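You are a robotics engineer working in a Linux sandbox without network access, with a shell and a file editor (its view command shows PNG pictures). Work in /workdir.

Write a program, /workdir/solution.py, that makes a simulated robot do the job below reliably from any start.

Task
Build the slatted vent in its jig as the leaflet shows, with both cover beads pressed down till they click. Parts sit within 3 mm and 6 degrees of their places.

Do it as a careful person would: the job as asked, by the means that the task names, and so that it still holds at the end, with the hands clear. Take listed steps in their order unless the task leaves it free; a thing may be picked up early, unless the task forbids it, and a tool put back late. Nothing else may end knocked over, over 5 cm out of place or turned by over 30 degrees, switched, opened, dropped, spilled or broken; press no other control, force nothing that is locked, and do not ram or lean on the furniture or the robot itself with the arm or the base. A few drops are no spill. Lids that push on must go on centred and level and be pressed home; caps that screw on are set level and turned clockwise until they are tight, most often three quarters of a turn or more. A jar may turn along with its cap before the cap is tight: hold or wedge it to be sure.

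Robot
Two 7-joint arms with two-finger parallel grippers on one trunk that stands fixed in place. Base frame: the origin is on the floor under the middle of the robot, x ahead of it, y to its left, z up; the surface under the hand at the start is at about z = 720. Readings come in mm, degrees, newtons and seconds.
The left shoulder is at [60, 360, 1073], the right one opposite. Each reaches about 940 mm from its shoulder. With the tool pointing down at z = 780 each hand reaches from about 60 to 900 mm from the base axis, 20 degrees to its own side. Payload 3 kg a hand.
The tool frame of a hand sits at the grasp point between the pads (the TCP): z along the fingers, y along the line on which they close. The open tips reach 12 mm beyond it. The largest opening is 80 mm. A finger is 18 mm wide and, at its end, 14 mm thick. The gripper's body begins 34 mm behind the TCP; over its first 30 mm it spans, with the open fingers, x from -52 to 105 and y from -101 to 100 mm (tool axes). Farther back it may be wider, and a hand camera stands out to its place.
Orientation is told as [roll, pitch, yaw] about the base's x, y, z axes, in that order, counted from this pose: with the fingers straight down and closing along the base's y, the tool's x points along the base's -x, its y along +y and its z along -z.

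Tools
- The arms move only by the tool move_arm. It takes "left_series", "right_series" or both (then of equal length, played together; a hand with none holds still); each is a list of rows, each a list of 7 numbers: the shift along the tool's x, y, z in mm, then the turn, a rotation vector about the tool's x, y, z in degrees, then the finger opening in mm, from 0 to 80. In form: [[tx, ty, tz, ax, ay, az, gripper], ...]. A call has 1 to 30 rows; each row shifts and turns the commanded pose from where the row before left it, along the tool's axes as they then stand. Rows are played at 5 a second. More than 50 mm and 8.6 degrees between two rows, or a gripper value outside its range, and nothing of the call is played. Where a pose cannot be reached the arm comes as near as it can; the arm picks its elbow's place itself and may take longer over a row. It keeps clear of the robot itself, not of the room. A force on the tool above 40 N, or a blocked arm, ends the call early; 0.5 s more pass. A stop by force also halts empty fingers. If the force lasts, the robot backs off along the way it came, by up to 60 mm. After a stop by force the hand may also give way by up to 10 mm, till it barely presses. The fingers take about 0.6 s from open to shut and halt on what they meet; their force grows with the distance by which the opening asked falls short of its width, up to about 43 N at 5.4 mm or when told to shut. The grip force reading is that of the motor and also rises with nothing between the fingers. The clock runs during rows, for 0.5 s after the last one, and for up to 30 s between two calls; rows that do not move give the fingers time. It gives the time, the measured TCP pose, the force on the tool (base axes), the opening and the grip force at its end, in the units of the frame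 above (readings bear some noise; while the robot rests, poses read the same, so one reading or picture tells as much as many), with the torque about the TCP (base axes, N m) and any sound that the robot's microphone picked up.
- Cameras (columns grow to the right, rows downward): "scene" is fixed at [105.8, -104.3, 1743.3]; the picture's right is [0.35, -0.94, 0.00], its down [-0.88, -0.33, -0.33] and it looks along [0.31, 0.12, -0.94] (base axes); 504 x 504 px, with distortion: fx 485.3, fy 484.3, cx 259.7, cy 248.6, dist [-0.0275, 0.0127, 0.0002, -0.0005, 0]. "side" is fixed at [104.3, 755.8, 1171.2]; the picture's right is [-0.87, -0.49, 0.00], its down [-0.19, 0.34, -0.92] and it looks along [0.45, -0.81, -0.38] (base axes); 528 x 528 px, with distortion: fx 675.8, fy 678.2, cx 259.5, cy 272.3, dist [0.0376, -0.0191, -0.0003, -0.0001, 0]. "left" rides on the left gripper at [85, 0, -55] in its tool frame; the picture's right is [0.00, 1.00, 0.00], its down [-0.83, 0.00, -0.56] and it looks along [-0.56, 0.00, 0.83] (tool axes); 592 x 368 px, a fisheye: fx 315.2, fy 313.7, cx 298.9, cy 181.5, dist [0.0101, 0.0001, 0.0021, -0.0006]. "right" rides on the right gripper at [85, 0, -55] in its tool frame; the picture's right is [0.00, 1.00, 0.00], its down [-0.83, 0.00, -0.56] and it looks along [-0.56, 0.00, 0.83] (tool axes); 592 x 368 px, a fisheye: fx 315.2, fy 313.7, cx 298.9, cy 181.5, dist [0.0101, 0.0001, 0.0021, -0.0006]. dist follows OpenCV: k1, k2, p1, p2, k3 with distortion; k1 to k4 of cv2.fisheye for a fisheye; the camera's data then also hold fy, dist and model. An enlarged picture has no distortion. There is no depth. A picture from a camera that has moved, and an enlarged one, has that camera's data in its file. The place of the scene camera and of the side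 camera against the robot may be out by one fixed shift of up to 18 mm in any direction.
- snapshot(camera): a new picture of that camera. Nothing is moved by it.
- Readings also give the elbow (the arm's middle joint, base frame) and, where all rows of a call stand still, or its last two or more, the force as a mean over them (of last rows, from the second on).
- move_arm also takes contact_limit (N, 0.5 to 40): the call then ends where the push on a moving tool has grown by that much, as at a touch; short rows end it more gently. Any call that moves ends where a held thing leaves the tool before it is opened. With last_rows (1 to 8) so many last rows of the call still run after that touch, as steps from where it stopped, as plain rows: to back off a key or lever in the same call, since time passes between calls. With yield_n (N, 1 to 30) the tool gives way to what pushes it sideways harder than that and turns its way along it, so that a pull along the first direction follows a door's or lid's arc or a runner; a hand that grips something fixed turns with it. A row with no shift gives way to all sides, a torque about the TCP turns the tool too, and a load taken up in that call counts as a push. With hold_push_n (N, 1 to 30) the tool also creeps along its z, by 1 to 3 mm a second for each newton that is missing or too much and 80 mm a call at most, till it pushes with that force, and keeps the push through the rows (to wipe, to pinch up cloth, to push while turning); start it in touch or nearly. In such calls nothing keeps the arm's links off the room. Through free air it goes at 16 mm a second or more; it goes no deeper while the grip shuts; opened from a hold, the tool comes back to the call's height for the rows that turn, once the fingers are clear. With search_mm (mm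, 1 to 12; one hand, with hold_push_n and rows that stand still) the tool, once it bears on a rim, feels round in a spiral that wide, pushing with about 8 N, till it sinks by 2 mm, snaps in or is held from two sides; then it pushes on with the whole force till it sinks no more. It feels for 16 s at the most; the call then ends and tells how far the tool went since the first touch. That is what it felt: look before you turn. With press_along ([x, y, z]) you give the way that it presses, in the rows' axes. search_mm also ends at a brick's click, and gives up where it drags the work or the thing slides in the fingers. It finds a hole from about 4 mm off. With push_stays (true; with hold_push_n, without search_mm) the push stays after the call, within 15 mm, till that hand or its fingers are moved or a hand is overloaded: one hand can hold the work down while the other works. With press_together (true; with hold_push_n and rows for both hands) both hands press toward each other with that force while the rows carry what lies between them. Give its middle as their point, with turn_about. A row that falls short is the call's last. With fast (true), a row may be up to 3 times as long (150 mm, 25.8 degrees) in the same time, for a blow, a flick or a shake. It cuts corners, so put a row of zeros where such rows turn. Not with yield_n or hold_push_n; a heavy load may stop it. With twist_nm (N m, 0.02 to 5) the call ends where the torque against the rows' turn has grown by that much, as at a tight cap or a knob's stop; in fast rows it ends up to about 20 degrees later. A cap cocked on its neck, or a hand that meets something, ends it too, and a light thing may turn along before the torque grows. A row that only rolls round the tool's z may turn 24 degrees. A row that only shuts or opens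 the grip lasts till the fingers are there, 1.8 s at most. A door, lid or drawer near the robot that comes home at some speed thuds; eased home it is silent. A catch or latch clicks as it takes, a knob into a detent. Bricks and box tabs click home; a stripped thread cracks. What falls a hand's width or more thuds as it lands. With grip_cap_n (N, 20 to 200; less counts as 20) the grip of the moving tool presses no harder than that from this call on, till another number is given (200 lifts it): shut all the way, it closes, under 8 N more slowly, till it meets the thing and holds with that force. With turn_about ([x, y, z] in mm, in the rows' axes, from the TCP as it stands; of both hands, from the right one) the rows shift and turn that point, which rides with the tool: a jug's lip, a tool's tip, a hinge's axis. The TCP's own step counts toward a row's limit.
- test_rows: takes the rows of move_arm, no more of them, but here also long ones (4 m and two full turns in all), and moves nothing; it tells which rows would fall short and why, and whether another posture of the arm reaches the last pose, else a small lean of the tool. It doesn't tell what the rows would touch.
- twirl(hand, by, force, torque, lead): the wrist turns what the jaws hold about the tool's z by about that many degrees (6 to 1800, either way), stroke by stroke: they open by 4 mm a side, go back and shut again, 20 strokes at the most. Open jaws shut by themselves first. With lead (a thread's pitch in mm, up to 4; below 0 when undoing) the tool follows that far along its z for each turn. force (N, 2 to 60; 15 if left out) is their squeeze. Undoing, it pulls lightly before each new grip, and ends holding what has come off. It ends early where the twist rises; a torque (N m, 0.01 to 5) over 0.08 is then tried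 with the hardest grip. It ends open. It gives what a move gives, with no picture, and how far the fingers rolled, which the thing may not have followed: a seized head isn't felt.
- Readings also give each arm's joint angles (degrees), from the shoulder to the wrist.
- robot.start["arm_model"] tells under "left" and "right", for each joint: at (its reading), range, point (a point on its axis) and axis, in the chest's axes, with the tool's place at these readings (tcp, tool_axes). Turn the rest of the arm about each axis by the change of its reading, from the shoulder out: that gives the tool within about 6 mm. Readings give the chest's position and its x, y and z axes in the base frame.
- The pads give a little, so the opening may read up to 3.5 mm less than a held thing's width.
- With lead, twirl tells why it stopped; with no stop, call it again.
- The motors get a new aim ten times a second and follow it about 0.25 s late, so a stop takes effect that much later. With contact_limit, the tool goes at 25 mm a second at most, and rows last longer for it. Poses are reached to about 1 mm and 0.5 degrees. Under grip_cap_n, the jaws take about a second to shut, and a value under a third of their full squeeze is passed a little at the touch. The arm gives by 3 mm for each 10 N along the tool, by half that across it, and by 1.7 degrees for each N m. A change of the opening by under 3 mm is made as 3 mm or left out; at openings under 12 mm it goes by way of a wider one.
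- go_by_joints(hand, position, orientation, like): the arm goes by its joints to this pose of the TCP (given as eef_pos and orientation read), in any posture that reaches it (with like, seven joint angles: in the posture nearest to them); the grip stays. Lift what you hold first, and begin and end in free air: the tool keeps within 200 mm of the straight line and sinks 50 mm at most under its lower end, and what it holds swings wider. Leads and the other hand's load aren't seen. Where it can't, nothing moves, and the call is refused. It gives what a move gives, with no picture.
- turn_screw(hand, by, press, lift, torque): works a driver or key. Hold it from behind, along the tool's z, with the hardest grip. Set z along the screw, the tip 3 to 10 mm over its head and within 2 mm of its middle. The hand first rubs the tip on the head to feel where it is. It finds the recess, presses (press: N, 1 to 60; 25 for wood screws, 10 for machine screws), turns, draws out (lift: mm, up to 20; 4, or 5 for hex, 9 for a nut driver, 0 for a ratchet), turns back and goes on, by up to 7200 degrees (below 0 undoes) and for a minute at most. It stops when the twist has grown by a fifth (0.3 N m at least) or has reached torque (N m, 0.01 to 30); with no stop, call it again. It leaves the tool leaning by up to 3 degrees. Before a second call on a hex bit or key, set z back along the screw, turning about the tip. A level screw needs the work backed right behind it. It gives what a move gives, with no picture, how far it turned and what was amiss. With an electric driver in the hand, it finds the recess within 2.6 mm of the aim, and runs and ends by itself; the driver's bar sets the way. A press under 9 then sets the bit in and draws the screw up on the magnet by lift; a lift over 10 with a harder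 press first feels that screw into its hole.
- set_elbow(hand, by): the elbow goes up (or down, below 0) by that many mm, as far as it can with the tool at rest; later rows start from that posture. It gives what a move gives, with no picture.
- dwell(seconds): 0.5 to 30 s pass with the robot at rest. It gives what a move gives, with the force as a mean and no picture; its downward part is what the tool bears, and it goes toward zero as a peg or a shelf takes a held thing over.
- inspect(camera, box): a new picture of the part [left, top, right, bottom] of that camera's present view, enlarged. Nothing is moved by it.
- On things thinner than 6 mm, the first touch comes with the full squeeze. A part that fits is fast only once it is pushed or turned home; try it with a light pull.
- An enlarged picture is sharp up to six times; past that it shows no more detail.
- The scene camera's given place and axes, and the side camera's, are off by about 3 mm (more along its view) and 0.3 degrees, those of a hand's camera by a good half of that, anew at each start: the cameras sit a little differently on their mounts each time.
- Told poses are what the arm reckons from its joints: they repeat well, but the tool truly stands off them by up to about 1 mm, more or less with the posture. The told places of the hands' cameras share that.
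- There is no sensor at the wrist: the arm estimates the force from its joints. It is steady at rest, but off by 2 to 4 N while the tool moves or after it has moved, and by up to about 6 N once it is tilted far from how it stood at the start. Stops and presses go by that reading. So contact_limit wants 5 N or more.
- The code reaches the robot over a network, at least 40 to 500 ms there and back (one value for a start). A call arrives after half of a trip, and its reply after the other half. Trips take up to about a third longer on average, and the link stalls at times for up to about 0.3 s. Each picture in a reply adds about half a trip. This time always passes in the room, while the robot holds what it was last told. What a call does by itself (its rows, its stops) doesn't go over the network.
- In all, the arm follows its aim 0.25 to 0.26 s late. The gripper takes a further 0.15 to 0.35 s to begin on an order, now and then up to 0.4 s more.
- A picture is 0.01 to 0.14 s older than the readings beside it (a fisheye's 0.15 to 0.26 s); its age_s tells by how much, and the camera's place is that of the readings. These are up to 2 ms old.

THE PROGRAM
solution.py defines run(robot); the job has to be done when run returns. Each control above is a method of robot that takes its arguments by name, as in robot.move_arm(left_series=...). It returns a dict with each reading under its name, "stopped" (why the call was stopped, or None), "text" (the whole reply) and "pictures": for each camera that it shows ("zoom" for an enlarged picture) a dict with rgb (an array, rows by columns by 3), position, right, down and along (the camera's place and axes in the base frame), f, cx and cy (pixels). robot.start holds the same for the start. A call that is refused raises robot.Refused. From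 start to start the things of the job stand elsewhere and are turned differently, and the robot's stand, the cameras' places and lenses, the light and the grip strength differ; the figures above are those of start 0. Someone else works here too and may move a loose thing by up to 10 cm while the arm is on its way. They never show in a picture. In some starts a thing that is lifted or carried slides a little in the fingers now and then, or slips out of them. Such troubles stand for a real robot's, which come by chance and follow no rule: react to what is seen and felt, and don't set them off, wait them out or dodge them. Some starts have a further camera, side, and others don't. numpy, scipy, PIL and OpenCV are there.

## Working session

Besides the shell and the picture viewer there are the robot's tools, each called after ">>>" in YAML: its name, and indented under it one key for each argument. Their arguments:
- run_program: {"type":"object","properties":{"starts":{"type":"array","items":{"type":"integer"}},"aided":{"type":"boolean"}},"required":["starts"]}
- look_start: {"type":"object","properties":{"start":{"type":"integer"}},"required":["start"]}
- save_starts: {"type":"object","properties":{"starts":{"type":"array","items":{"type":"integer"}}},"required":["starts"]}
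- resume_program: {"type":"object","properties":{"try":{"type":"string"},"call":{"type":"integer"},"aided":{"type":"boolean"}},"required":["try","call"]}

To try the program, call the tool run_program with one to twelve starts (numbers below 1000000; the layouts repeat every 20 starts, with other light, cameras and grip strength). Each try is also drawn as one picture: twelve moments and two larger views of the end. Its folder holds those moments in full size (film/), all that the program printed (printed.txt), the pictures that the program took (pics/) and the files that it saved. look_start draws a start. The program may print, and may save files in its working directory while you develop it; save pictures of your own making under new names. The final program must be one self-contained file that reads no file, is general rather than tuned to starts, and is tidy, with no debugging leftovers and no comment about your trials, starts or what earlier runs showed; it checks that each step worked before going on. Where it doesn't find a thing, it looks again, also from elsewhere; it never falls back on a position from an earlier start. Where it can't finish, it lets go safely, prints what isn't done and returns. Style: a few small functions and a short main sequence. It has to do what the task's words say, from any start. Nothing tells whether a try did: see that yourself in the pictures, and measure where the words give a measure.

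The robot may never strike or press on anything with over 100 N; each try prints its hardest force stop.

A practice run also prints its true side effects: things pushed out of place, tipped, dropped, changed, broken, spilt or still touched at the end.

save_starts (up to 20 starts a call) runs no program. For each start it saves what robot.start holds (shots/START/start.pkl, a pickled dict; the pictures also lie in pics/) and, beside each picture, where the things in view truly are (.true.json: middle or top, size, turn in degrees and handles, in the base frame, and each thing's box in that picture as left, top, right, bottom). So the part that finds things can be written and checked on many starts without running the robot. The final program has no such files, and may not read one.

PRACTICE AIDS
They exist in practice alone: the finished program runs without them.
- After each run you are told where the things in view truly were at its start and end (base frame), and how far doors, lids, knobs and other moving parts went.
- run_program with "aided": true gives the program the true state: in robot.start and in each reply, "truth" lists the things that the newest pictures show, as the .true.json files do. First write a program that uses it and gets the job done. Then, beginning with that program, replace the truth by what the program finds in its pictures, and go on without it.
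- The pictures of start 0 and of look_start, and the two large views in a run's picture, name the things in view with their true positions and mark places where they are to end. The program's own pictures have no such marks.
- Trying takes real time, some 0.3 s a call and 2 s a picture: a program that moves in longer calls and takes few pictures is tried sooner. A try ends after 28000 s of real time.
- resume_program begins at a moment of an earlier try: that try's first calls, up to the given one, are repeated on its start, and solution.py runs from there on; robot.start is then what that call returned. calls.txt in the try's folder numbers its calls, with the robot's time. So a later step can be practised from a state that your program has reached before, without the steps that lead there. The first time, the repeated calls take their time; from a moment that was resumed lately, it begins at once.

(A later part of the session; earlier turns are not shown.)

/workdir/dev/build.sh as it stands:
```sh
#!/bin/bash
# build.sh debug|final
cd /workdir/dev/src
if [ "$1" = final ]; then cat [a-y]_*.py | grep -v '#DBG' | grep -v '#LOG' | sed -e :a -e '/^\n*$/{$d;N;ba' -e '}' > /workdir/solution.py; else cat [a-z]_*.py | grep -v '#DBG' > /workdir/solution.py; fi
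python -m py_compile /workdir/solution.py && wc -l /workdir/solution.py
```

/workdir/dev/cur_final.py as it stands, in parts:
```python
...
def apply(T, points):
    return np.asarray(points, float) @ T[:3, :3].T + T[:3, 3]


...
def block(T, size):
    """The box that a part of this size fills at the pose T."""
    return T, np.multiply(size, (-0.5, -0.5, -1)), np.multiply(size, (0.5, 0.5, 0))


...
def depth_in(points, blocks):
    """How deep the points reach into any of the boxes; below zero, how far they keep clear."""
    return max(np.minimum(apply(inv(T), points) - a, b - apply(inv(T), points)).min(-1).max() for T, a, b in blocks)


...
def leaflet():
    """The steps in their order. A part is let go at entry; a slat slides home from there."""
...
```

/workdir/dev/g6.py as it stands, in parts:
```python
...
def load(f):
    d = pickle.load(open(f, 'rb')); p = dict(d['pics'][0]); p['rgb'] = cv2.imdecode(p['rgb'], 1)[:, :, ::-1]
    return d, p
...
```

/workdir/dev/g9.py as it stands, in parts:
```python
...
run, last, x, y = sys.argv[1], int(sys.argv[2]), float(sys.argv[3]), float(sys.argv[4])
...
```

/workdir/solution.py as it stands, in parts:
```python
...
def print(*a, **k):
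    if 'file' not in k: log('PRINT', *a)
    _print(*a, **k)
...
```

View /workdir/dev/v.png

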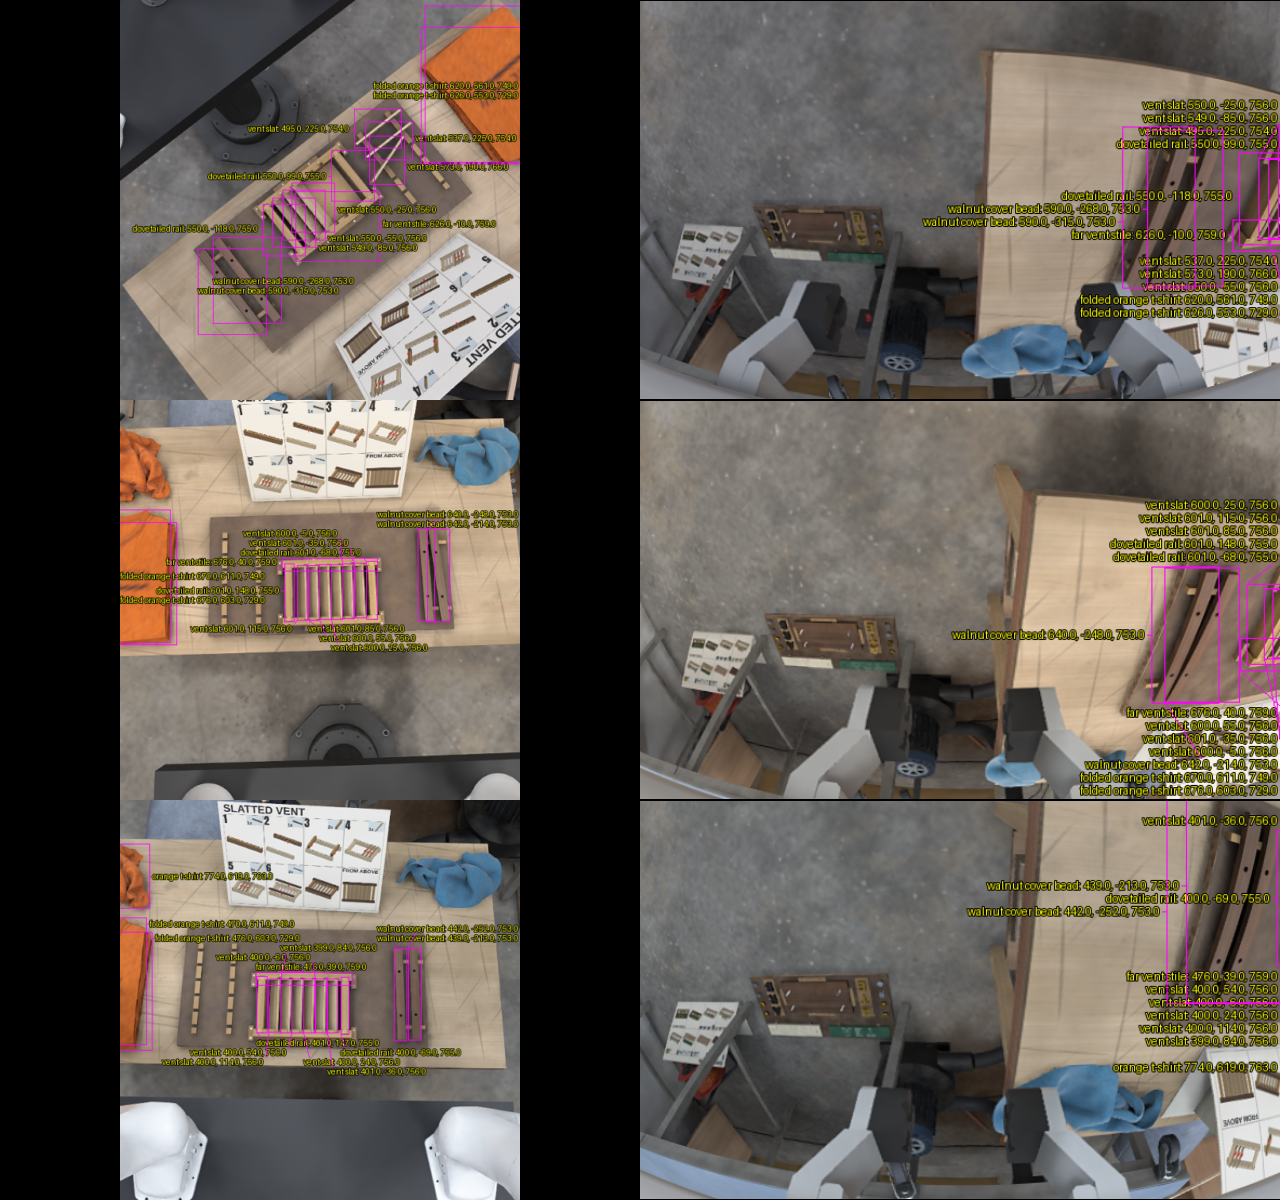

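```bash
cd /workdir/runs; awk '/DROP 6/{p=1} p' 047_start533/log.txt | cut -c1-200 | head -32; ls 047_start531/*.pkl | sed -n '88,106p'; cat ../dev/g9.py; cat ../dev/src/z_debug.py | head -80
```

```text
418.2 PRINT DROP 6 carry 2
429.3 LOOK v059 call 305 survey r w 79.9 [508.8 -10.8 913.5   0.1   0.3  -0.3] [ 34  16   3 123  -1  42  39]
429.3    best measure_jig 0.82 [550.72  -9.98 773.99  -0.24  -0.14  -0.24] 
437.7 LOOK v060 call 311 survey l w 79.9 [509.1 158.9 972.7  -0.3   0.4   0. ] [  6  -2  18 136   1  46  23]
442.2 LOOK v061 call 315 survey l w 79.9 [529.7 203.6 973.1   0.1  -0.1 -49.9] [  4  -1  15 136   0  45 -32]
447.9 LOOK v062 call 319 survey l w 79.9 [529.1 112.5 973.7  -0.3  -0.3  50.3] [ 66   5 -39 129   4  47  75]
447.9    SIGHT slat [-57. 234.  -1.  -0.   0.  90.] q 0.78 3 | slat est-true [-0.  -0.9  1.5] tilt 0
447.9    SIGHT slat [-15. 234.  -1.  -0.   0.  90.] q 0.76 3 | slat est-true [-0.1 -0.9  1.5] tilt 0
447.9    STRAY slat views 62 spot [568. 158. 836.] -> None  TRUTH [([573.0, 190.0, 766.0], 17.0, 10)]
460.5 LOOK v063 call 324 is_seated l w 60.1 [551.3  53.2 826.1  -0.1  -0.   -0.2] [ 31  27   1 121   0  32  32]
460.5    fit sight_jig 0.72 shift [-0.83  0.44  0.38 -0.05 -0.17  0.26] 
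460.5    fit is_seated 0.28 shift [-0.    0.   -1.25  0.   -0.07 -0.02] | rail est-true [ -0.1 -32.8   2. ] tilt 0
460.5    SEATED slat recover 0.28 [-0.    0.   -1.25  0.   -0.07 -0.02]
465.2 LOOK v064 call 328 survey l w 79.9 [ 504.4  222.6 1022.9    0.2    0.2    0.2] [  2 -11  15 138   3  53  15]
465.2    SIGHT slat [-14. 234.  -1.  -0.   0.  90.] q 0.89 1 | slat est-true [ 0.3 -0.8  1.5] tilt 0
465.2    SIGHT slat [-56. 234.  -1.  -0.   0.  90.] q 0.89 1 | slat est-true [ 0.3 -0.8  1.5] tilt 0
465.2    SIGHT slat [ 30. 193.  -1.  -0.  -0. 112.] q 0.69 1 | slat est-true [  8.8  -6.9 -10.5] tilt 10
465.2    SIGHT slat [ 96. 200. -18.  -0.   0.   0.] q 0.63 1 | slat est-true [ 74.2   0.  -27.5] tilt 10
471.2 LOOK v065 call 332 look_closely l w 15.5 [536.7 223.8 845.   -0.3  -0.3 -90. ] [-33  22  46 137 -31  31 -52]
471.2    best look_closely 0.92 [ 0.13 -0.33 -0.3  -0.    0.   -0.03] | slat est-true [-0.  -0.9  1.2] tilt 0
474.4    call 335 stop: stopped in row 2 (left hand): the force on the tool changed by as much heard: None [537.0, 224.5, 789.1] [1.5, 0.4, -0.4]
474.4    guarded pick left [  0.45  -0.   -14.44  -0.4    0.2   -0.19] True
474.4 PRINT the fingers do not get down beside the slat
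483.7 LOOK v066 call 341 survey r w 79.9 [508.8 -10.1 913.2   0.1   0.2  -0.1] [ 37  16   1 123   0  42  38]
483.7    best measure_jig 0.82 [550.48  -9.78 773.89  -0.21  -0.15  -0.21] 
493.0 LOOK v067 call 347 survey l w 79.9 [476.6 223.9 973.   -0.1  -0.    0.1] [ 11 -10   7 146   2  44  17]
497.4 LOOK v068 call 351 survey l w 79.9 [498.5 270.4 972.8   0.1   0.  -50. ] [ 30  -9 -18 145  -4  44 -35]
503.0 LOOK v069 call 355 survey l w 79.9 [498.5 178.7 973.1  -0.3   0.   50. ] [-23  -6  45 140   7  45  68]
503.0    SIGHT slat [-14. 234.  -1.  -0.   0.  90.] q 0.77 3 | slat est-true [ 0.2 -0.7  1.4] tilt 0
503.0    SIGHT slat [-56. 234.  -1.  -0.   0.  90.] q 0.76 3 | slat est-true [ 0.2 -0.6  1.3] tilt 0
503.0    STRAY slat views 69 spot [537. 224. 789.] -> None  TRUTH [([573.0, 190.0, 766.0], 17.0, 10)]
515.5 LOOK v070 call 360 is_seated l w 59.7 [550.8  54.5 826.1  -0.1   0.    0. ] [ 31  27   1 121  -1  32  32]
047_start531/v088_look_closely.pkl
047_start531/v089_pick.pkl
047_start531/v090_survey.pkl
047_start531/v091_survey.pkl
047_start531/v092_survey.pkl
047_start531/v093_survey.pkl
047_start531/v094_survey.pkl
047_start531/v095_survey.pkl
047_start531/v096_look_closely.pkl
047_start531/v097_pick.pkl
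047_start531/v098_insert.pkl
047_start531/v099_insert.pkl
047_start531/v100_is_seated.pkl
047_start531/v101_survey.pkl
047_start531/v102_look_closely.pkl
047_start531/v103_pick.pkl
047_start531/v104_insert.pkl
047_start531/v105_insert.pkl
047_start531/v106_is_seated.pkl
import sys, glob, pickle, importlib.util, numpy as np, cv2
spec = importlib.util.spec_from_file_location('S', '/workdir/dev/cur_final.py'); S = importlib.util.module_from_spec(spec); spec.loader.exec_module(S)
from numpy.linalg import inv, norm
np.set_printoptions(precision=2, suppress=True, linewidth=200)
from scipy.spatial.transform import Rotation
def _p(T): return np.r_[T[:3, 3], Rotation.from_matrix(T[:3, :3]).as_euler('xyz', degrees=True)].round()
run, last, x, y = sys.argv[1], int(sys.argv[2]), float(sys.argv[3]), float(sys.argv[4])
views, ims = [], []
for n in range(last - 2, last + 1):
    d = pickle.load(open(glob.glob(f'/workdir/runs/{run}/v{n:03d}_*')[0], 'rb')); p = dict(d['pics'][0]); p['rgb'] = cv2.imdecode(p['rgb'], 1)[:, :, ::-1]
    views.append(S.View(p, d['eye'], list(d['blocks']))); ims.append(cv2.resize(p['rgb'][:, :, ::-1], (430, 430)))
cv2.imwrite('v.png', np.hstack(ims))
b = S.Bench.__new__(S.Bench); b.jig = d['jig']; parts = {q.name: q for q in (S.STILE, S.RAIL, S.SLAT, S.BEAD)}; b.built = [(T, parts[n]) for T, n in d['built']]
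part = list(S.leaflet())[len(b.built) - 1].part; spot = np.array([x, y, 800])
st = b.standing(views, part, spot); print('standing', [_p(T) for T in st])
blocks = b.blocks() + [S.block(T, part.size) for T in st]
for T, sure in sorted(S.lying_about(views, part, np.array([x, y, 765]), blocks), key=lambda f: -f[1])[:6]: print(_p(T), '%.2f' % sure)
edges, (length, _, height) = S.box_edges(part.size, 3), part.size
axis = S.line((-0.4 * length, 0), (0.4 * length, 0), z=-height / 2); waist = edges[np.abs(edges[..., 0]) < 0.42 * length]
lines = [e for e in S.lines_in(views, np.array([x, y, 765]), 160) if max(-S.depth_in(end, blocks) for end in e) > 2.5]
out = []
for T, score in sorted((S.box_along(views, *e, part.size) for e in lines), key=lambda b: -b[1])[:60]:
    T, _ = S.fit(views, edges, T, (3, 3, 3, 5, 3, 2), part.size, (2, 1, 0.5, 0.3))
    out.append((score * S.sureness(views, part, T), _p(T), [round(S.depth_in(S.apply(T, waist), [k]), 1) for k in blocks], S.depth_in(S.apply(T, axis), blocks)))
print('--')
for o in sorted(out, key=lambda o: -o[0])[:4]: print('%.2f' % o[0], o[1], np.array(o[2]), '%.1f' % o[3])
print([(t['centre'], t['yaw'], t['tilt']) for t in d['truth'] if 'slat' in t['name']])


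# ======== DEBUG HARNESS
import pickle, sys, traceback, time
np.set_printoptions(precision=2, suppress=True, linewidth=220)
DEBUG = None
_LOG = open('log.txt', 'a'); _N = [0]; _S = dict(time=0, truth=None, view=None)
def log(*a): print('%5.1f' % _S['time'], *a, file=_LOG, flush=True)
def _vec(T): return np.r_[T[:3, 3], turn_of(T)]
def _p(T): return np.r_[T[:3, 3], Rotation.from_matrix(T[:3, :3]).as_euler('xyz', degrees=True)]
class _Robot:
    def __init__(s, r): s.r = r; s.start = r.start; s.Refused = r.Refused; s.n = 0
    def __getattr__(s, name):
        def call(**kw):
            try: r = getattr(s.r, name)(**kw); s.n += 1
            except s.r.Refused as e: log('   REFUSED', name, str(e)[:150]); raise
            _S['time'] = r.get('time', _S['time'])
            if name == 'inspect': _S['truth'] = r.get('truth'); _S['pic'] = r['pictures']['zoom']
            if r.get('stopped') or r.get('heard'):
                h = 'left' if 'left_series' in kw else 'right'
                log('   call', s.n, 'stop:', str(r.get('stopped'))[:70], 'heard:', r.get('heard'), r.get(h + '_eef_pos'), r.get(h + '_ft_force'))
            _S['n'] = s.n
            if 'time' in r: _S['r'] = r
            for k in r:
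                if 'out of reach' in k: log('   REACH', k[:10], r[k])
            return r
        return call
_look = Arm.look
def _dlook(self, blocks=()):
    before = self.tool; v = _look(self, blocks); _N[0] += 1
    who = sys._getframe(1).f_code.co_name; p = dict(_S['pic']); p['rgb'] = cv2.imencode('.png', p['rgb'][:, :, ::-1])[1]
    pickle.dump(dict(pics=[p], eye=v.eye, blocks=v.blocks, tool=self.tool, w=self.width, hand=self.hand, truth=_S['truth'], jig=_S['bench'].jig, built=[(T, q.name) for T, q in _S['bench'].built]), open(f'v{_N[0]:03d}_{who}.pkl', 'wb'))
    log(f'LOOK v{_N[0]:03d} call', _S['n'], who, self.hand[0], 'w', self.width, _p(self.tool @ DOWN).round(1), np.round(_S['r'][self.hand + '_joint angles']).astype(int))
    _S['view'] = v; v.fits = []
    return v
Arm.look = _dlook
_fit = View.fit
def _dfit(self, edges, T, slack, size=None, *a, **k):
    R, q = _fit(self, edges, T, slack, size, *a, **k); f = sys._getframe(1)
    who = f.f_code.co_name
    if who.startswith('<') or who in ('calibrate', 'standing', 'sight_grip'): self.fits.append((R, q))
    else: log('   fit', who, '%.2f' % q, 'shift', _vec(inv(T) @ R), _truth(R, size))
    return R, q
View.fit = _dfit
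_best = best_of
def best_of(fits):
    fits = list(fits); R, q = _best(fits); f = sys._getframe(1); part = f.f_locals.get('part'); T = f.f_locals.get('T')
    if f.f_code.co_name != 'top_up': log('   best', f.f_code.co_name, '%.2f' % q, _vec(inv(T) @ R) if T is not None else _p(R), _truth(R, part.size if part else None))
    return R, q
def _truth(R, size):
    if not size or not _S['truth']: return ''
    c = apply(R, (0, 0, -size[2] / 2 + 4 * (size[2] == 36))); ts = [t for t in _S['truth'] if 'tilt' in t]
    if not ts: return ''
    t = min(ts, key=lambda t: norm(np.array(t['centre']) - c))
    return '| %s est-true %s tilt %s' % (t['name'].split()[-1], np.round(c - t['centre'], 1), t['tilt'])
_go = Arm.go
def _dgo(self, *goals, **k):
    r = _go(self, *goals, **k); who = sys._getframe(1).f_code.co_name
    if 'contact_limit' in k: log('   guarded', sys._getframe(2).f_code.co_name if who == '_dropping_go' else who, 'left', _vec(inv(goals[-1]) @ self.tool), r)
    return r
Arm.go = _dgo
_stray = Bench.find_fallen
def _dstray(self, part, spot):
    n = _N[0]; T = _stray(self, part, spot); key = part.name.split()[-1]
    log('   STRAY', key, 'views', _N[0], 'spot', np.round(spot), '->', None if T is None else _p(T).round(), '' if T is None else _truth(T, part.size), 'TRUTH', [(t['centre'], t['yaw'], t['tilt']) for t in _S['truth'] or [] if key in t['name'] and t.get('tilt') not in (0, 39, 40, 41)])
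    return T
Bench.find_fallen = _dstray
_print = print
def print(*a, **k):
    if 'file' not in k: log('PRINT', *a)
    _print(*a, **k)
_init = Bench.__init__
def _dinit(self, robot): _S['bench'] = self; _S['r'] = robot.start; _init(self, robot)
Bench.__init__ = _dinit
_run = run
def run(robot):
    t = time.time()
    try: _run(_Robot(robot))
    except Exception: log(traceback.format_exc()); raise
    _print('calls', _S['n'], 'pics', _N[0], 'sim %.0f' % _S['time'], 'real %.0f' % (time.time() - t))
```

```bash
cd /workdir/dev; ./build.sh final; cp ../solution.py cur_final.py; python g9.py 047_start533 62 568 158; python - <<'E'
import pickle,cv2,numpy as np,glob
def im(r,n):
    d=pickle.load(open(glob.glob(f'/workdir/runs/{r}/v{n:03d}_*')[0],'rb')); return cv2.imdecode(d['pics'][0]['rgb'],1)
a=[im('047_start531',n) for n in (88,96,97,100)]+[im('047_start531',n) for n in (102,103,106,93)]
print([x.shape for x in a])
a=[cv2.resize(x,(480,480)) for x in a]
cv2.imwrite('v2.png',np.vstack([np.hstack(a[:4]),np.hstack(a[4:])]))
E
```

```text
925 /workdir/solution.py
standing [array([495., 224., 773.,  -0.,   0.,  90.]), array([537., 224., 773.,  -0.,   0.,  90.])]
[572. 193. 785.   1.  10. 107.] 0.50
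[572. 193. 785.   1.  10. 107.] 0.48
[572. 193. 785.   1.  10. 107.] 0.48
[572. 193. 785.   1.  10. 107.] 0.46
[572. 192. 785.   7. -10. -73.] 0.39
[571. 193. 787. -17.   9. 108.] 0.38
--
0.53 [495. 224. 773.   5.  -0. -90.] [ -55.2 -115.4 -279.2  -63.2 -134.1 -157.  -180.     0.1  -32.8] 1.5
0.52 [495. 224. 773.   5.  -0. -90.] [ -55.2 -115.4 -279.2  -63.2 -134.1 -157.  -180.     0.1  -32.8] 1.5
0.51 [495. 224. 773.  -5.   0.  90.] [ -55.2 -115.4 -279.2  -63.2 -134.1 -157.  -180.     0.2  -32.8] 1.5
0.51 [495. 224. 773.   5.  -0. -90.] [ -55.2 -115.4 -279.2  -63.2 -134.1 -157.  -180.     0.2  -32.8] 1.5
[([495.0, 225.0, 754.0], 0.0, 0), ([537.0, 225.0, 754.0], 0.0, 0), ([573.0, 190.0, 766.0], 17.0, 10), ([549.0, -85.0, 756.0], -90.0, 40), ([550.0, -55.0, 756.0], 90.0, 40), ([550.0, -25.0, 756.0], 90.0, 40)]
[(592, 592, 3), (592, 592, 3), (592, 592, 3), (592, 592, 3), (592, 592, 3), (592, 592, 3), (592, 592, 3), (592, 592, 3)]
```

View /workdir/dev/v.png

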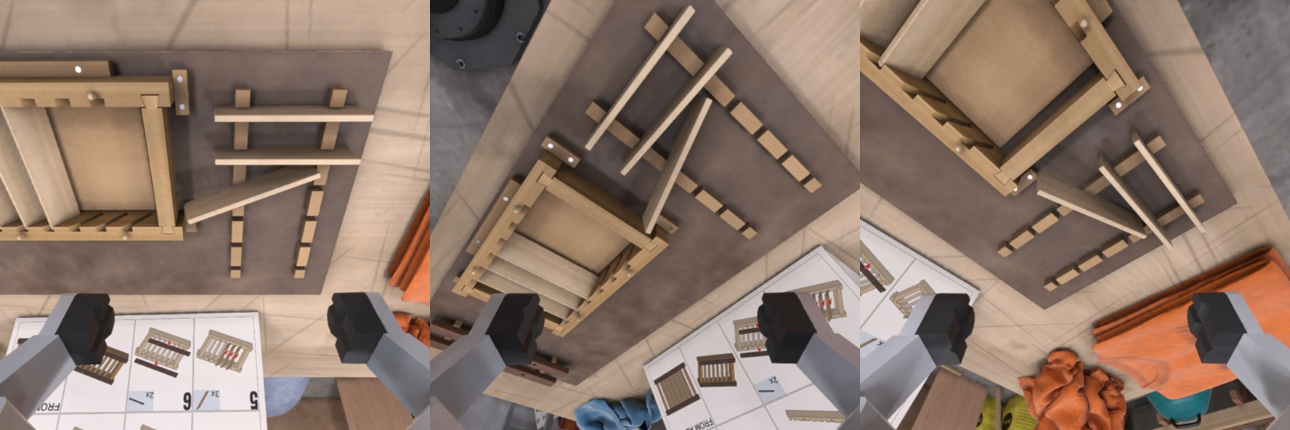

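View /workdir/dev/v2.png

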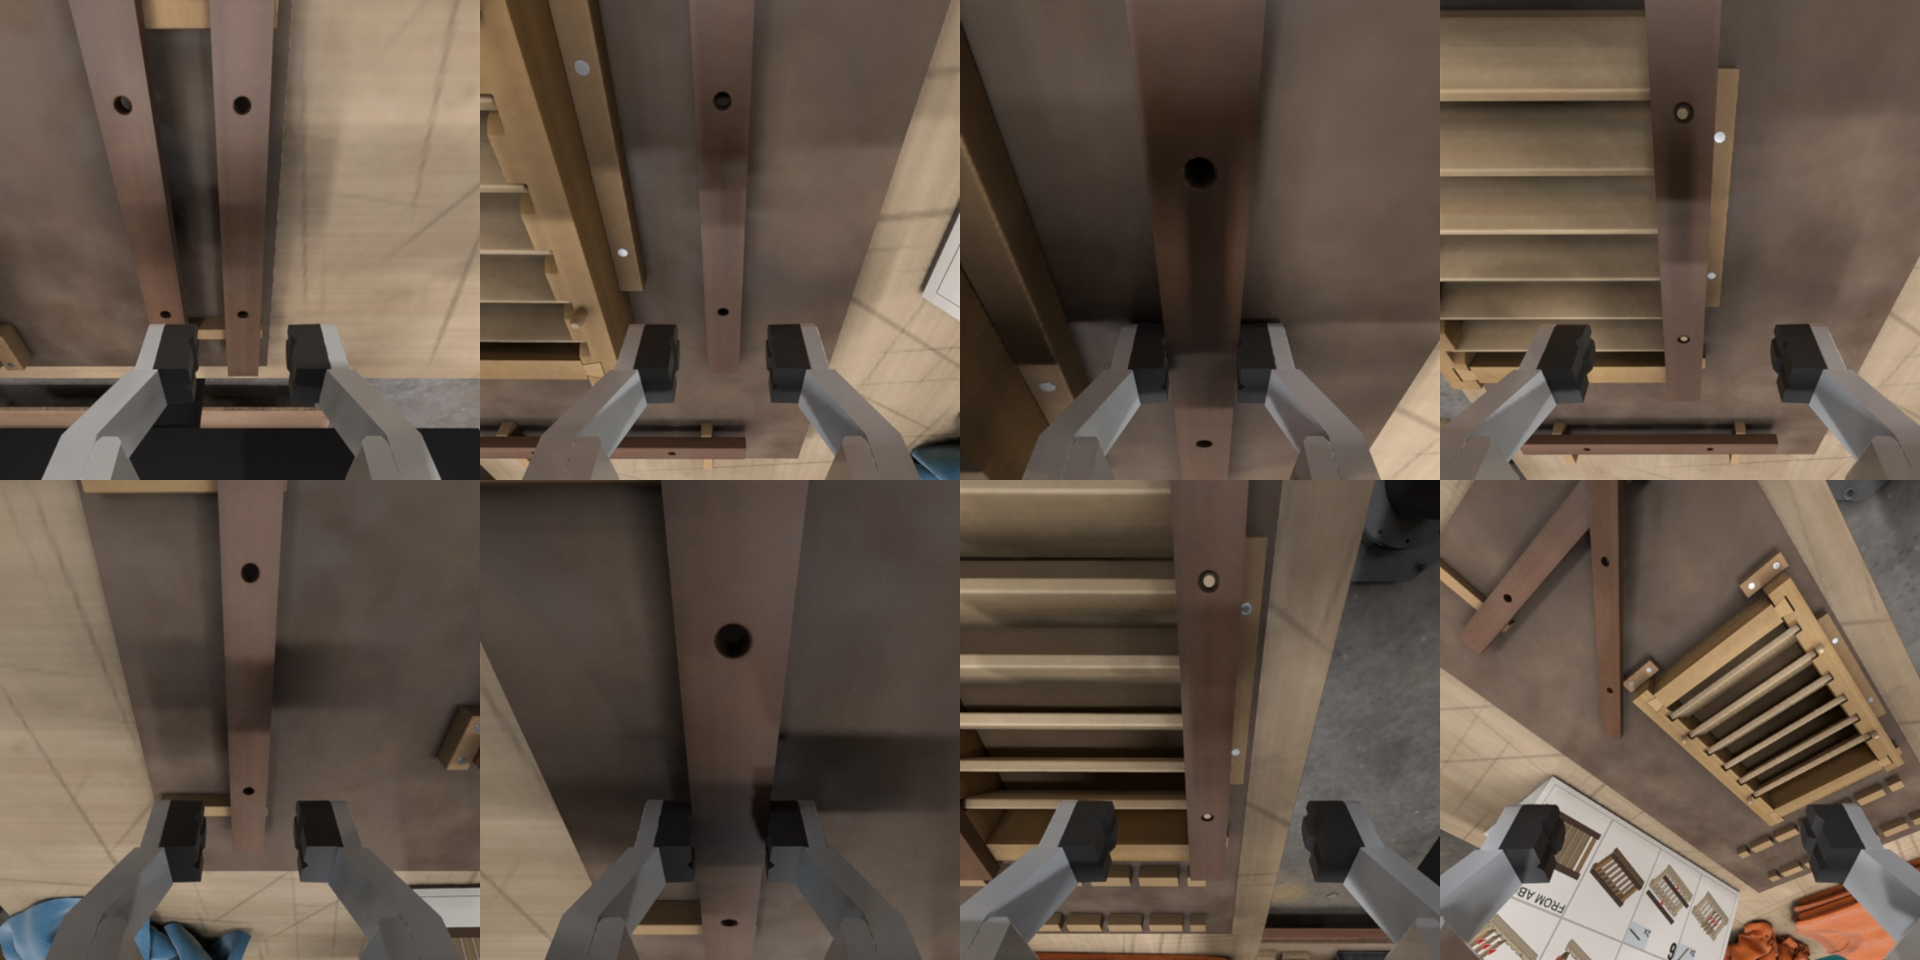

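```bash
cd /workdir/dev; cat g10.py; tail -30 g10.out | cut -c1-200; cd ../runs; grep -l "not heard" */printed.txt; echo; grep -l "The vent is built" */printed.txt | wc -l; grep -E "40 N|passed its limit" 047_start520/log.txt | cut -c1-200; awk '/DROP 9/{p=1} p' 047_start520/log.txt | grep -E "SIGHT|STRAY|PRINT|passed" | cut -c1-200 | head -24
```

```text
import sys, re, glob, pickle, importlib.util, numpy as np, cv2
cv2.setNumThreads(1)
spec = importlib.util.spec_from_file_location('S', '/workdir/dev/cur_final.py'); S = importlib.util.module_from_spec(spec); spec.loader.exec_module(S)
from numpy.linalg import inv, norm
from multiprocessing import Pool
parts = {q.name: q for q in (S.STILE, S.RAIL, S.SLAT, S.BEAD)}
def one(case):
    run, key, last, spot = case; views = []
    for n in range(last - 2, last + 1):
        d = pickle.load(open(glob.glob(f'{run}/v{n:03d}_*')[0], 'rb')); p = dict(d['pics'][0]); p['rgb'] = cv2.imdecode(p['rgb'], 1)[:, :, ::-1]
        views.append(S.View(p, d['eye'], list(d['blocks'])))
    if 'built' not in d or not d['truth']: return None
    b = S.Bench.__new__(S.Bench); b.jig = d['jig']; b.built = [(T, parts[n]) for T, n in d['built']]
    part = [q for q in parts.values() if key in q.name][0]
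    blocks = b.blocks() + [S.block(T, part.size) for T in b.standing(views, part, spot)]
    edges, (length, _, height) = S.box_edges(part.size, 3), part.size
    axis = S.line((-0.4 * length, 0), (0.4 * length, 0), z=-height / 2); waist = edges[np.abs(edges[..., 0]) < 0.42 * length]
    lines = [e for e in S.lines_in(views, np.array([*spot[:2], 765]), 160) if max(-S.depth_in(end, blocks) for end in e) > 2.5]
    out = []
    for T, score in sorted((S.box_along(views, *e, part.size) for e in lines), key=lambda b: -b[1])[:60]:
        T, _ = S.fit(views, edges, T, (3, 3, 3, 5, 3, 2), part.size, (2, 1, 0.5, 0.3))
        overlap = max(S.depth_in(S.apply(T, waist), blocks), S.TABLE - S.apply(T, edges)[..., 2].min())
        if overlap < 5: out.append((S.top_up(views, part, T), score * S.sureness(views, part, T), overlap, S.depth_in(S.apply(T, axis), blocks)))
    return run, key, last, spot, b.jig, blocks, out, [t for t in d['truth'] if key in t['name']]
if __name__ == '__main__':
    cases = []
    for f in sorted(glob.glob('/workdir/runs/0*/log.txt')):
        if int(f.split('/')[-2][:3]) < 28: continue
        for l in open(f):
            m = re.search(r'STRAY (\w+) views (\d+) spot \[(.*?)\]', l)
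            if m: cases.append((f[:-8], m[1], int(m[2]), np.array(m[3].split(), float)))
    print(len(cases), flush=True)
    with Pool(4) as P: R = [r for r in P.map(one, cases, 1) if r]
    pickle.dump(R, open('g10.pkl', 'wb')); print(len(R))
211
211
047_start531/printed.txt

107
1316.1    call 685 stop: stopped in row 2 (right hand): the force on the tool passed its limit  heard: None [441.6, -252.1, 770.2] [1.1, -0.2, -1.2]
1560.9    call 806 stop: stopped in row 2 (right hand): the force on the tool passed its limit  heard: None [442.2, -251.5, 770.2] [0.4, -0.4, -1.8]
916.3 PRINT DROP 9 carry 1
952.3    SIGHT cover bead [  41. -257.  -15.   -0.    0.    1.] q 0.73 3 | bead est-true [0.9 0.1 2.1] tilt 0
952.3    SIGHT cover bead [  42. -292.  -15.   -0.    0.    0.] q 0.72 3 | bead est-true [ 0.3 -0.3  2.2] tilt 0
952.3    STRAY bead views 93 spot [ 441. -189.  813.] -> [ 441. -202.  749.  -71.    0.    1.] | bead est-true [ 1.4 10.4 -5.3] tilt 0 TRUTH []
1156.0 PRINT the fallen part lay too close to something to be gripped
1191.2    SIGHT cover bead [  40. -255.  -15.   -0.    0.    1.] q 0.75 3 | bead est-true [0.2 0.  1.6] tilt 0
1191.2    SIGHT cover bead [  41. -292.  -15.   -0.    0.    0.] q 0.73 3 | bead est-true [-0.  -0.5  1.8] tilt 0
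1191.2    STRAY bead views 97 spot [ 445. -215.  774.] -> None  TRUTH []
1223.3    SIGHT cover bead [  42. -293.  -15.    0.    0.    0.] q 0.78 1 | bead est-true [ 0.6 -0.9  1.6] tilt 0
1223.3    SIGHT cover bead [  40. -255.  -15.   -0.    0.    1.] q 0.76 1 | bead est-true [ 0.7 -0.4  1.5] tilt 0
1236.9 PRINT the fingers do not get down beside the cover bead
1270.5    SIGHT cover bead [  42. -292.  -15.    0.    0.    0.] q 0.74 3 | bead est-true [ 0.4 -0.5  1.9] tilt 0
1270.5    SIGHT cover bead [  40. -255.  -15.   -0.    0.    1.] q 0.74 3 | bead est-true [ 0.5 -0.9  1.8] tilt 0
1270.5    STRAY bead views 104 spot [ 441. -252.  770.] -> None  TRUTH []
1303.5    SIGHT cover bead [  42. -292.  -15.   -0.    0.    0.] q 0.78 1 | bead est-true [ 0.5 -0.6  1.5] tilt 0
1303.5    SIGHT cover bead [  40. -255.  -15.   -0.    0.    1.] q 0.78 1 | bead est-true [ 0.5 -1.   1.5] tilt 0
1316.1    call 685 stop: stopped in row 2 (right hand): the force on the tool passed its limit  heard: None [441.6, -252.1, 770.2] [1.1, -0.2, -1.2]
1316.1 PRINT the fingers do not get down beside the cover bead
1351.9    SIGHT cover bead [  42. -292.  -15.    0.    0.    0.] q 0.74 3 | bead est-true [ 0.4 -0.6  1.9] tilt 0
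1351.9    SIGHT cover bead [  40. -254.  -15.   -0.    0.    1.] q 0.75 3 | bead est-true [ 1.2 -0.8  1.8] tilt 0
1351.9    STRAY bead views 111 spot [ 442. -252.  770.] -> None  TRUTH []
1383.7    SIGHT cover bead [  43. -292.  -15.   -0.    0.    0.] q 0.81 1 | bead est-true [ 0.8 -0.6  1.4] tilt 0
1383.7    SIGHT cover bead [  40. -254.  -15.   -0.    0.    1.] q 0.78 1 | bead est-true [ 1.5 -0.6  1.3] tilt 0
1397.7 PRINT the fingers do not get down beside the cover bead
```

```bash
cd /workdir/dev; nproc; cat g11.py; (timeout 570 python g10.py > g10.out 2>&1; cat g10.out)
```

```text
2
import pickle, importlib.util, numpy as np
spec = importlib.util.spec_from_file_location('S', '/workdir/dev/cur_final.py'); S = importlib.util.module_from_spec(spec); spec.loader.exec_module(S)
from numpy.linalg import inv, norm
parts = {q.name: q for q in (S.STILE, S.RAIL, S.SLAT, S.BEAD)}
R = pickle.load(open('g10.pkl', 'rb'))
def decide(r, ax, cl, ov):
    run, key, last, spot, jig, blocks, out, truth = r; blocks = list(blocks); part = [q for q in parts.values() if key in q.name][0]
    for T, sure, overlap, axis in sorted(out, key=lambda o: -o[1]):
        if overlap >= ov or axis >= ax: continue
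        rest = T[2, 3] - part.size[2] - (jig[2, 3] - S.FRAME - S.BOARD)
        ready = T[2, 2] > 0.997 and np.abs(np.subtract(part.rests, rest)).min() < 2.5
        seated = any(norm((jig @ step.seat - T)[:3, 3]) < 4 for step in S.leaflet() if step.part is part)
        clear = S.depth_in(S.apply(T, (0, 0, -part.size[2] / 2)), blocks) < cl
        if ready or seated: blocks.append(S.block(T, part.size))
        elif clear and sure > (0.54 if part is S.SLAT else 0.42) + 0.18 * (S.apply(inv(jig), T[:3, 3])[0] > 235):
            c = S.apply(T, (0, 0, -part.size[2] / 2)); miss = min([norm(c - t['centre']) for t in truth] or [99])
            return 'good' if miss < 7 else 'false'
    return 'none'
base = [decide(r, -1.5, -1.5, 3.5) for r in R]
print({k: base.count(k) for k in set(base)})
for ax, cl, ov in ((-1, -1.5, 3.5), (-0.3, -1.5, 3.5), (0.5, -1.5, 3.5), (-0.3, -0.8, 3.5), (-0.3, -1.5, 4.5)):
    new = [decide(r, ax, cl, ov) for r in R]
    print(ax, cl, ov, {k: new.count(k) for k in set(new)}, [(r[0][-12:], r[2], a, b) for r, a, b in zip(R, base, new) if a != b])
from scipy.spatial.transform import Rotation
def _p(T): return np.r_[T[:3, 3], Rotation.from_matrix(T[:3, :3]).as_euler('xyz', degrees=True)].round().astype(int).tolist()
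print('==')
for r in R:
    k = decide(r, -1, -1.5, 3.5); run, key, last, spot, jig, blocks, out, truth = r; part = [q for q in parts.values() if key in q.name][0]
    strays = [t for t in truth if t['tilt'] not in (0, 1, 39, 40, 41) and norm(np.array(t['centre'][:2]) - spot[:2]) < 150]
    if k == 'false' or (k == 'none' and strays):
        near = lambda o: min([norm(S.apply(o[0], (0, 0, -part.size[2] / 2)) - t['centre']) for t in strays] or [99])
        o = max([o for o in out if o[2] < 3.5 and o[3] < -1], key=lambda o: o[1], default=None); g = max([o for o in out if near(o) < 7], key=lambda o: o[1], default=None)
        print(k, run[-12:], key, last, [(np.int_(t['centre']).tolist(), t['tilt']) for t in strays], 'top', o and (_p(inv(jig) @ o[0]), np.round(o[1:], 2).tolist()), 'true', g and np.round(g[1:], 2).tolist())
328
```

```bash
cd /workdir/dev; python g10.py > g10.out 2>&1; cat g10.out
```

```text
Still running in the background as job /tmp/bash_jobs.1000/73ebd439f532 (pid 13561).
```

```bash
sleep 200; cat /workdir/dev/g10.out; ps aux | grep g10 | head
```

```text
328
328
agent    13904  0.0  0.0   4320  2632 ?        S    08:14   0:00 grep g10
```

```bash
cd /workdir/dev; cat > g12.py <<'E'
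import pickle, importlib.util, numpy as np
spec = importlib.util.spec_from_file_location('S', '/workdir/dev/cur_final.py'); S = importlib.util.module_from_spec(spec); spec.loader.exec_module(S)
from numpy.linalg import inv, norm
from scipy.spatial.transform import Rotation
def _p(T): return np.r_[T[:3, 3], Rotation.from_matrix(T[:3, :3]).as_euler('xyz', degrees=True)].round().astype(int).tolist()
parts = {q.name: q for q in (S.STILE, S.RAIL, S.SLAT, S.BEAD)}
R = pickle.load(open('g10.pkl', 'rb'))
rows = {}
for r in R:
    run, key, last, spot, jig, blocks, out, truth = r; blocks = list(blocks); part = [q for q in parts.values() if key in q.name][0]
    for T, sure, overlap, axis in sorted(out, key=lambda o: -o[1]):
        if overlap >= 3.5 or axis >= -1: continue
        rest = T[2, 3] - part.size[2] - (jig[2, 3] - S.FRAME - S.BOARD)
        ready = T[2, 2] > 0.997 and np.abs(np.subtract(part.rests, rest)).min() < 2.5
        seated = any(norm((jig @ step.seat - T)[:3, 3]) < 4 for step in S.leaflet() if step.part is part)
        gap = S.depth_in(S.apply(T, (0, 0, -part.size[2] / 2)), blocks)
        if ready or seated: blocks.append(S.block(T, part.size))
        elif gap < -1.5:
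            c = S.apply(T, (0, 0, -part.size[2] / 2)); miss = min([norm(c - t['centre']) for t in truth] or [99])
            rows.setdefault((key, miss < 7), []).append((round(sure - 0.18 * (S.apply(inv(jig), T[:3, 3])[0] > 235), 2), run[-12:], last, _p(inv(jig) @ T), round(gap, 1)))
            break
for k in sorted(rows):
    v = sorted(rows[k], key=lambda x: x[0] * (1 if k[1] else -1)); print(k, len(v), [float(x[0]) for x in v[:24]])
    for x in v[:7]: print('     ', x)
E
python g12.py
```

```text
('bead', np.False_) 37 [0.5, 0.48, 0.47, 0.46, 0.46, 0.43, 0.38, 0.37, 0.37, 0.37, 0.36, 0.36, 0.36, 0.35, 0.35, 0.35, 0.35, 0.35, 0.35, 0.34, 0.34, 0.33, 0.33, 0.33]
      (np.float64(0.5), '028_start224', 134, [108, -5, 3, 71, 0, 90], np.float64(-18.5))
      (np.float64(0.48), '028_start224', 128, [106, -5, 3, 71, 0, 90], np.float64(-16.6))
      (np.float64(0.47), '028_start224', 125, [104, -4, 3, 64, 0, 90], np.float64(-14.8))
      (np.float64(0.46), '028_start224', 131, [107, -5, 3, 71, 0, 90], np.float64(-17.6))
      (np.float64(0.46), '028_start224', 140, [109, -5, 2, 72, 0, 90], np.float64(-20.0))
      (np.float64(0.43), '047_start520', 93, [41, -242, -25, -71, 0, 1], np.float64(-2.9))
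      (np.float64(0.38), '047_start555', 113, [21, -315, -38, 3, 0, 180], np.float64(-18.8))
('bead', np.True_) 21 [0.43, 0.46, 0.48, 0.49, 0.5, 0.52, 0.52, 0.52, 0.53, 0.53, 0.54, 0.54, 0.55, 0.55, 0.55, 0.56, 0.59, 0.59, 0.59, 0.6, 0.62]
      (np.float64(0.43), '037_start513', 93, [38, -83, 9, -2, 0, 67], np.float64(-4.4))
      (np.float64(0.46), '037_start515', 88, [40, -79, 8, -2, 0, 67], np.float64(-7.1))
      (np.float64(0.48), '047_start530', 89, [43, 1, 8, -2, 0, 90], np.float64(-7.2))
      (np.float64(0.49), '037_start519', 89, [41, -171, 3, 6, 4, -37], np.float64(-45.2))
      (np.float64(0.5), '038_start519', 6, [42, -171, 4, 5, 4, -37], np.float64(-45.4))
      (np.float64(0.52), '037_start507', 84, [42, -16, 9, -1, 0, 85], np.float64(-9.8))
      (np.float64(0.52), '037_start518', 95, [-37, -6, 9, -4, 0, 88], np.float64(-11.7))
('rail', np.False_) 19 [0.38, 0.38, 0.38, 0.37, 0.36, 0.34, 0.33, 0.33, 0.32, 0.32, 0.32, 0.31, 0.31, 0.31, 0.3, 0.29, 0.29, 0.27, 0.17]
      (np.float64(0.38), '028_start202', 41, [70, -50, 35, -5, 4, 90], np.float64(-17.3))
      (np.float64(0.38), '031_start251', 25, [-98, 5, -4, 15, 1, -89], np.float64(-8.3))
      (np.float64(0.38), '031_start254', 25, [-77, -56, 45, 13, 0, 90], np.float64(-27.6))
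      (np.float64(0.37), '028_start202', 33, [-102, -52, 81, 6, 4, 90], np.float64(-63.6))
      (np.float64(0.36), '031_start243', 17, [-34, -191, 37, -2, 1, -180], np.float64(-19.0))
      (np.float64(0.34), '047_start533', 16, [-15, -265, 34, -14, 0, 0], np.float64(-39.6))
      (np.float64(0.33), '031_start224', 25, [-9, -264, 33, 14, 1, -180], np.float64(-71.5))
('rail', np.True_) 10 [0.48, 0.49, 0.5, 0.56, 0.56, 0.58, 0.59, 0.6, 0.63, 0.64]
      (np.float64(0.48), '034_start412', 23, [118, -89, 25, 0, 25, -2], np.float64(-25.1))
      (np.float64(0.49), '031_start251', 39, [-6, -61, 15, 77, -1, 178], np.float64(-20.6))
      (np.float64(0.5), '031_start224', 28, [145, -190, -6, -1, -1, 0], np.float64(-64.8))
      (np.float64(0.56), '028_start237', 36, [29, 34, 25, -13, -20, 4], np.float64(-29.2))
      (np.float64(0.56), '031_start202', 25, [-3, -114, 26, -11, 1, 179], np.float64(-62.1))
      (np.float64(0.58), '034_start410', 23, [112, -406, -44, 90, 0, -2], np.float64(-263.2))
      (np.float64(0.59), '031_start246', 35, [143, 0, -29, -90, 0, 90], np.float64(-75.7))
('slat', np.False_) 47 [0.56, 0.55, 0.55, 0.55, 0.53, 0.53, 0.52, 0.52, 0.51, 0.51, 0.5, 0.49, 0.49, 0.48, 0.48, 0.48, 0.47, 0.47, 0.47, 0.46, 0.46, 0.46, 0.46, 0.45]
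      (np.float64(0.56), '029_start229', 57, [6, 61, 5, 88, -4, 0], np.float64(-20.1))
      (np.float64(0.55), '028_start229', 108, [-14, 97, 8, -89, -4, -1], np.float64(-19.9))
      (np.float64(0.55), '029_start229', 114, [-9, 110, 6, -88, -3, -1], np.float64(-6.5))
      (np.float64(0.55), '031_start254', 99, [-7, 99, -2, 90, 1, 180], np.float64(-11.4))
      (np.float64(0.53), '028_start229', 78, [5, 97, 4, -89, -4, 0], np.float64(-19.0))
      (np.float64(0.53), '037_start502', 128, [-6, 99, -3, -87, -1, 0], np.float64(-10.4))
      (np.float64(0.52), '028_start224', 100, [-17, 56, 9, 82, -5, -1], np.float64(-10.6))
('slat', np.True_) 177 [0.4, 0.41, 0.42, 0.44, 0.44, 0.44, 0.45, 0.46, 0.46, 0.47, 0.47, 0.47, 0.48, 0.48, 0.49, 0.5, 0.51, 0.51, 0.51, 0.51, 0.52, 0.53, 0.53, 0.54]
      (np.float64(0.4), '041_start505', 26, [19, -38, -9, -87, -14, -25], np.float64(-23.0))
      (np.float64(0.41), '031_start258', 57, [111, 234, 0, 20, 0, -90], np.float64(-2.6))
      (np.float64(0.42), '041_start505', 107, [-14, 234, -1, -20, 0, 89], np.float64(-3.0))
      (np.float64(0.44), '041_start505', 88, [-14, 234, -1, 19, 0, -90], np.float64(-2.8))
      (np.float64(0.44), '041_start505', 126, [-14, 233, -1, 19, 0, -91], np.float64(-2.7))
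      (np.float64(0.44), '041_start505', 129, [-8, -81, -8, -89, 18, 148], np.float64(-30.6))
      (np.float64(0.45), '037_start502', 143, [4, -20, -1, -69, 15, 146], np.float64(-9.0))
('stile', np.False_) 11 [0.39, 0.38, 0.37, 0.37, 0.36, 0.35, 0.34, 0.33, 0.32, 0.31, 0.13]
      (np.float64(0.39), '028_start224', 9, [100, -1, -26, -67, 2, -89], np.float64(-18.7))
      (np.float64(0.38), '031_start254', 10, [100, -1, -36, 83, 2, 90], np.float64(-66.5))
      (np.float64(0.37), '028_start237', 10, [100, 0, -27, -67, 0, -90], np.float64(-18.5))
      (np.float64(0.37), '034_start408', 10, [101, 0, -32, -77, -2, -90], np.float64(-67.7))
      (np.float64(0.36), '033_start411', 10, [101, -1, -30, -75, 0, -90], np.float64(-69.4))
      (np.float64(0.35), '028_start202', 19, [101, -1, -30, -85, 0, -90], np.float64(-66.4))
      (np.float64(0.34), '031_start258', 10, [101, 0, -30, -74, 0, -90], np.float64(-66.0))
('stile', np.True_) 6 [0.58, 0.61, 0.65, 0.66, 0.69, 0.69]
      (np.float64(0.58), '031_start224', 10, [147, -3, -27, 90, 0, 91], np.float64(-194.2))
      (np.float64(0.61), '031_start246', 11, [217, -2, -27, -90, 0, -90], np.float64(-264.3))
      (np.float64(0.65), '028_start202', 9, [147, 35, 8, 0, 6, 1], np.float64(-210.2))
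      (np.float64(0.66), '031_start251', 10, [198, 1, -25, 89, 0, 90], np.float64(-245.1))
      (np.float64(0.69), '031_start202', 10, [148, 33, 8, 0, 6, 1], np.float64(-210.8))
      (np.float64(0.69), '047_start538', 10, [208, -1, -26, -90, 0, -91], np.float64(-254.6))
```

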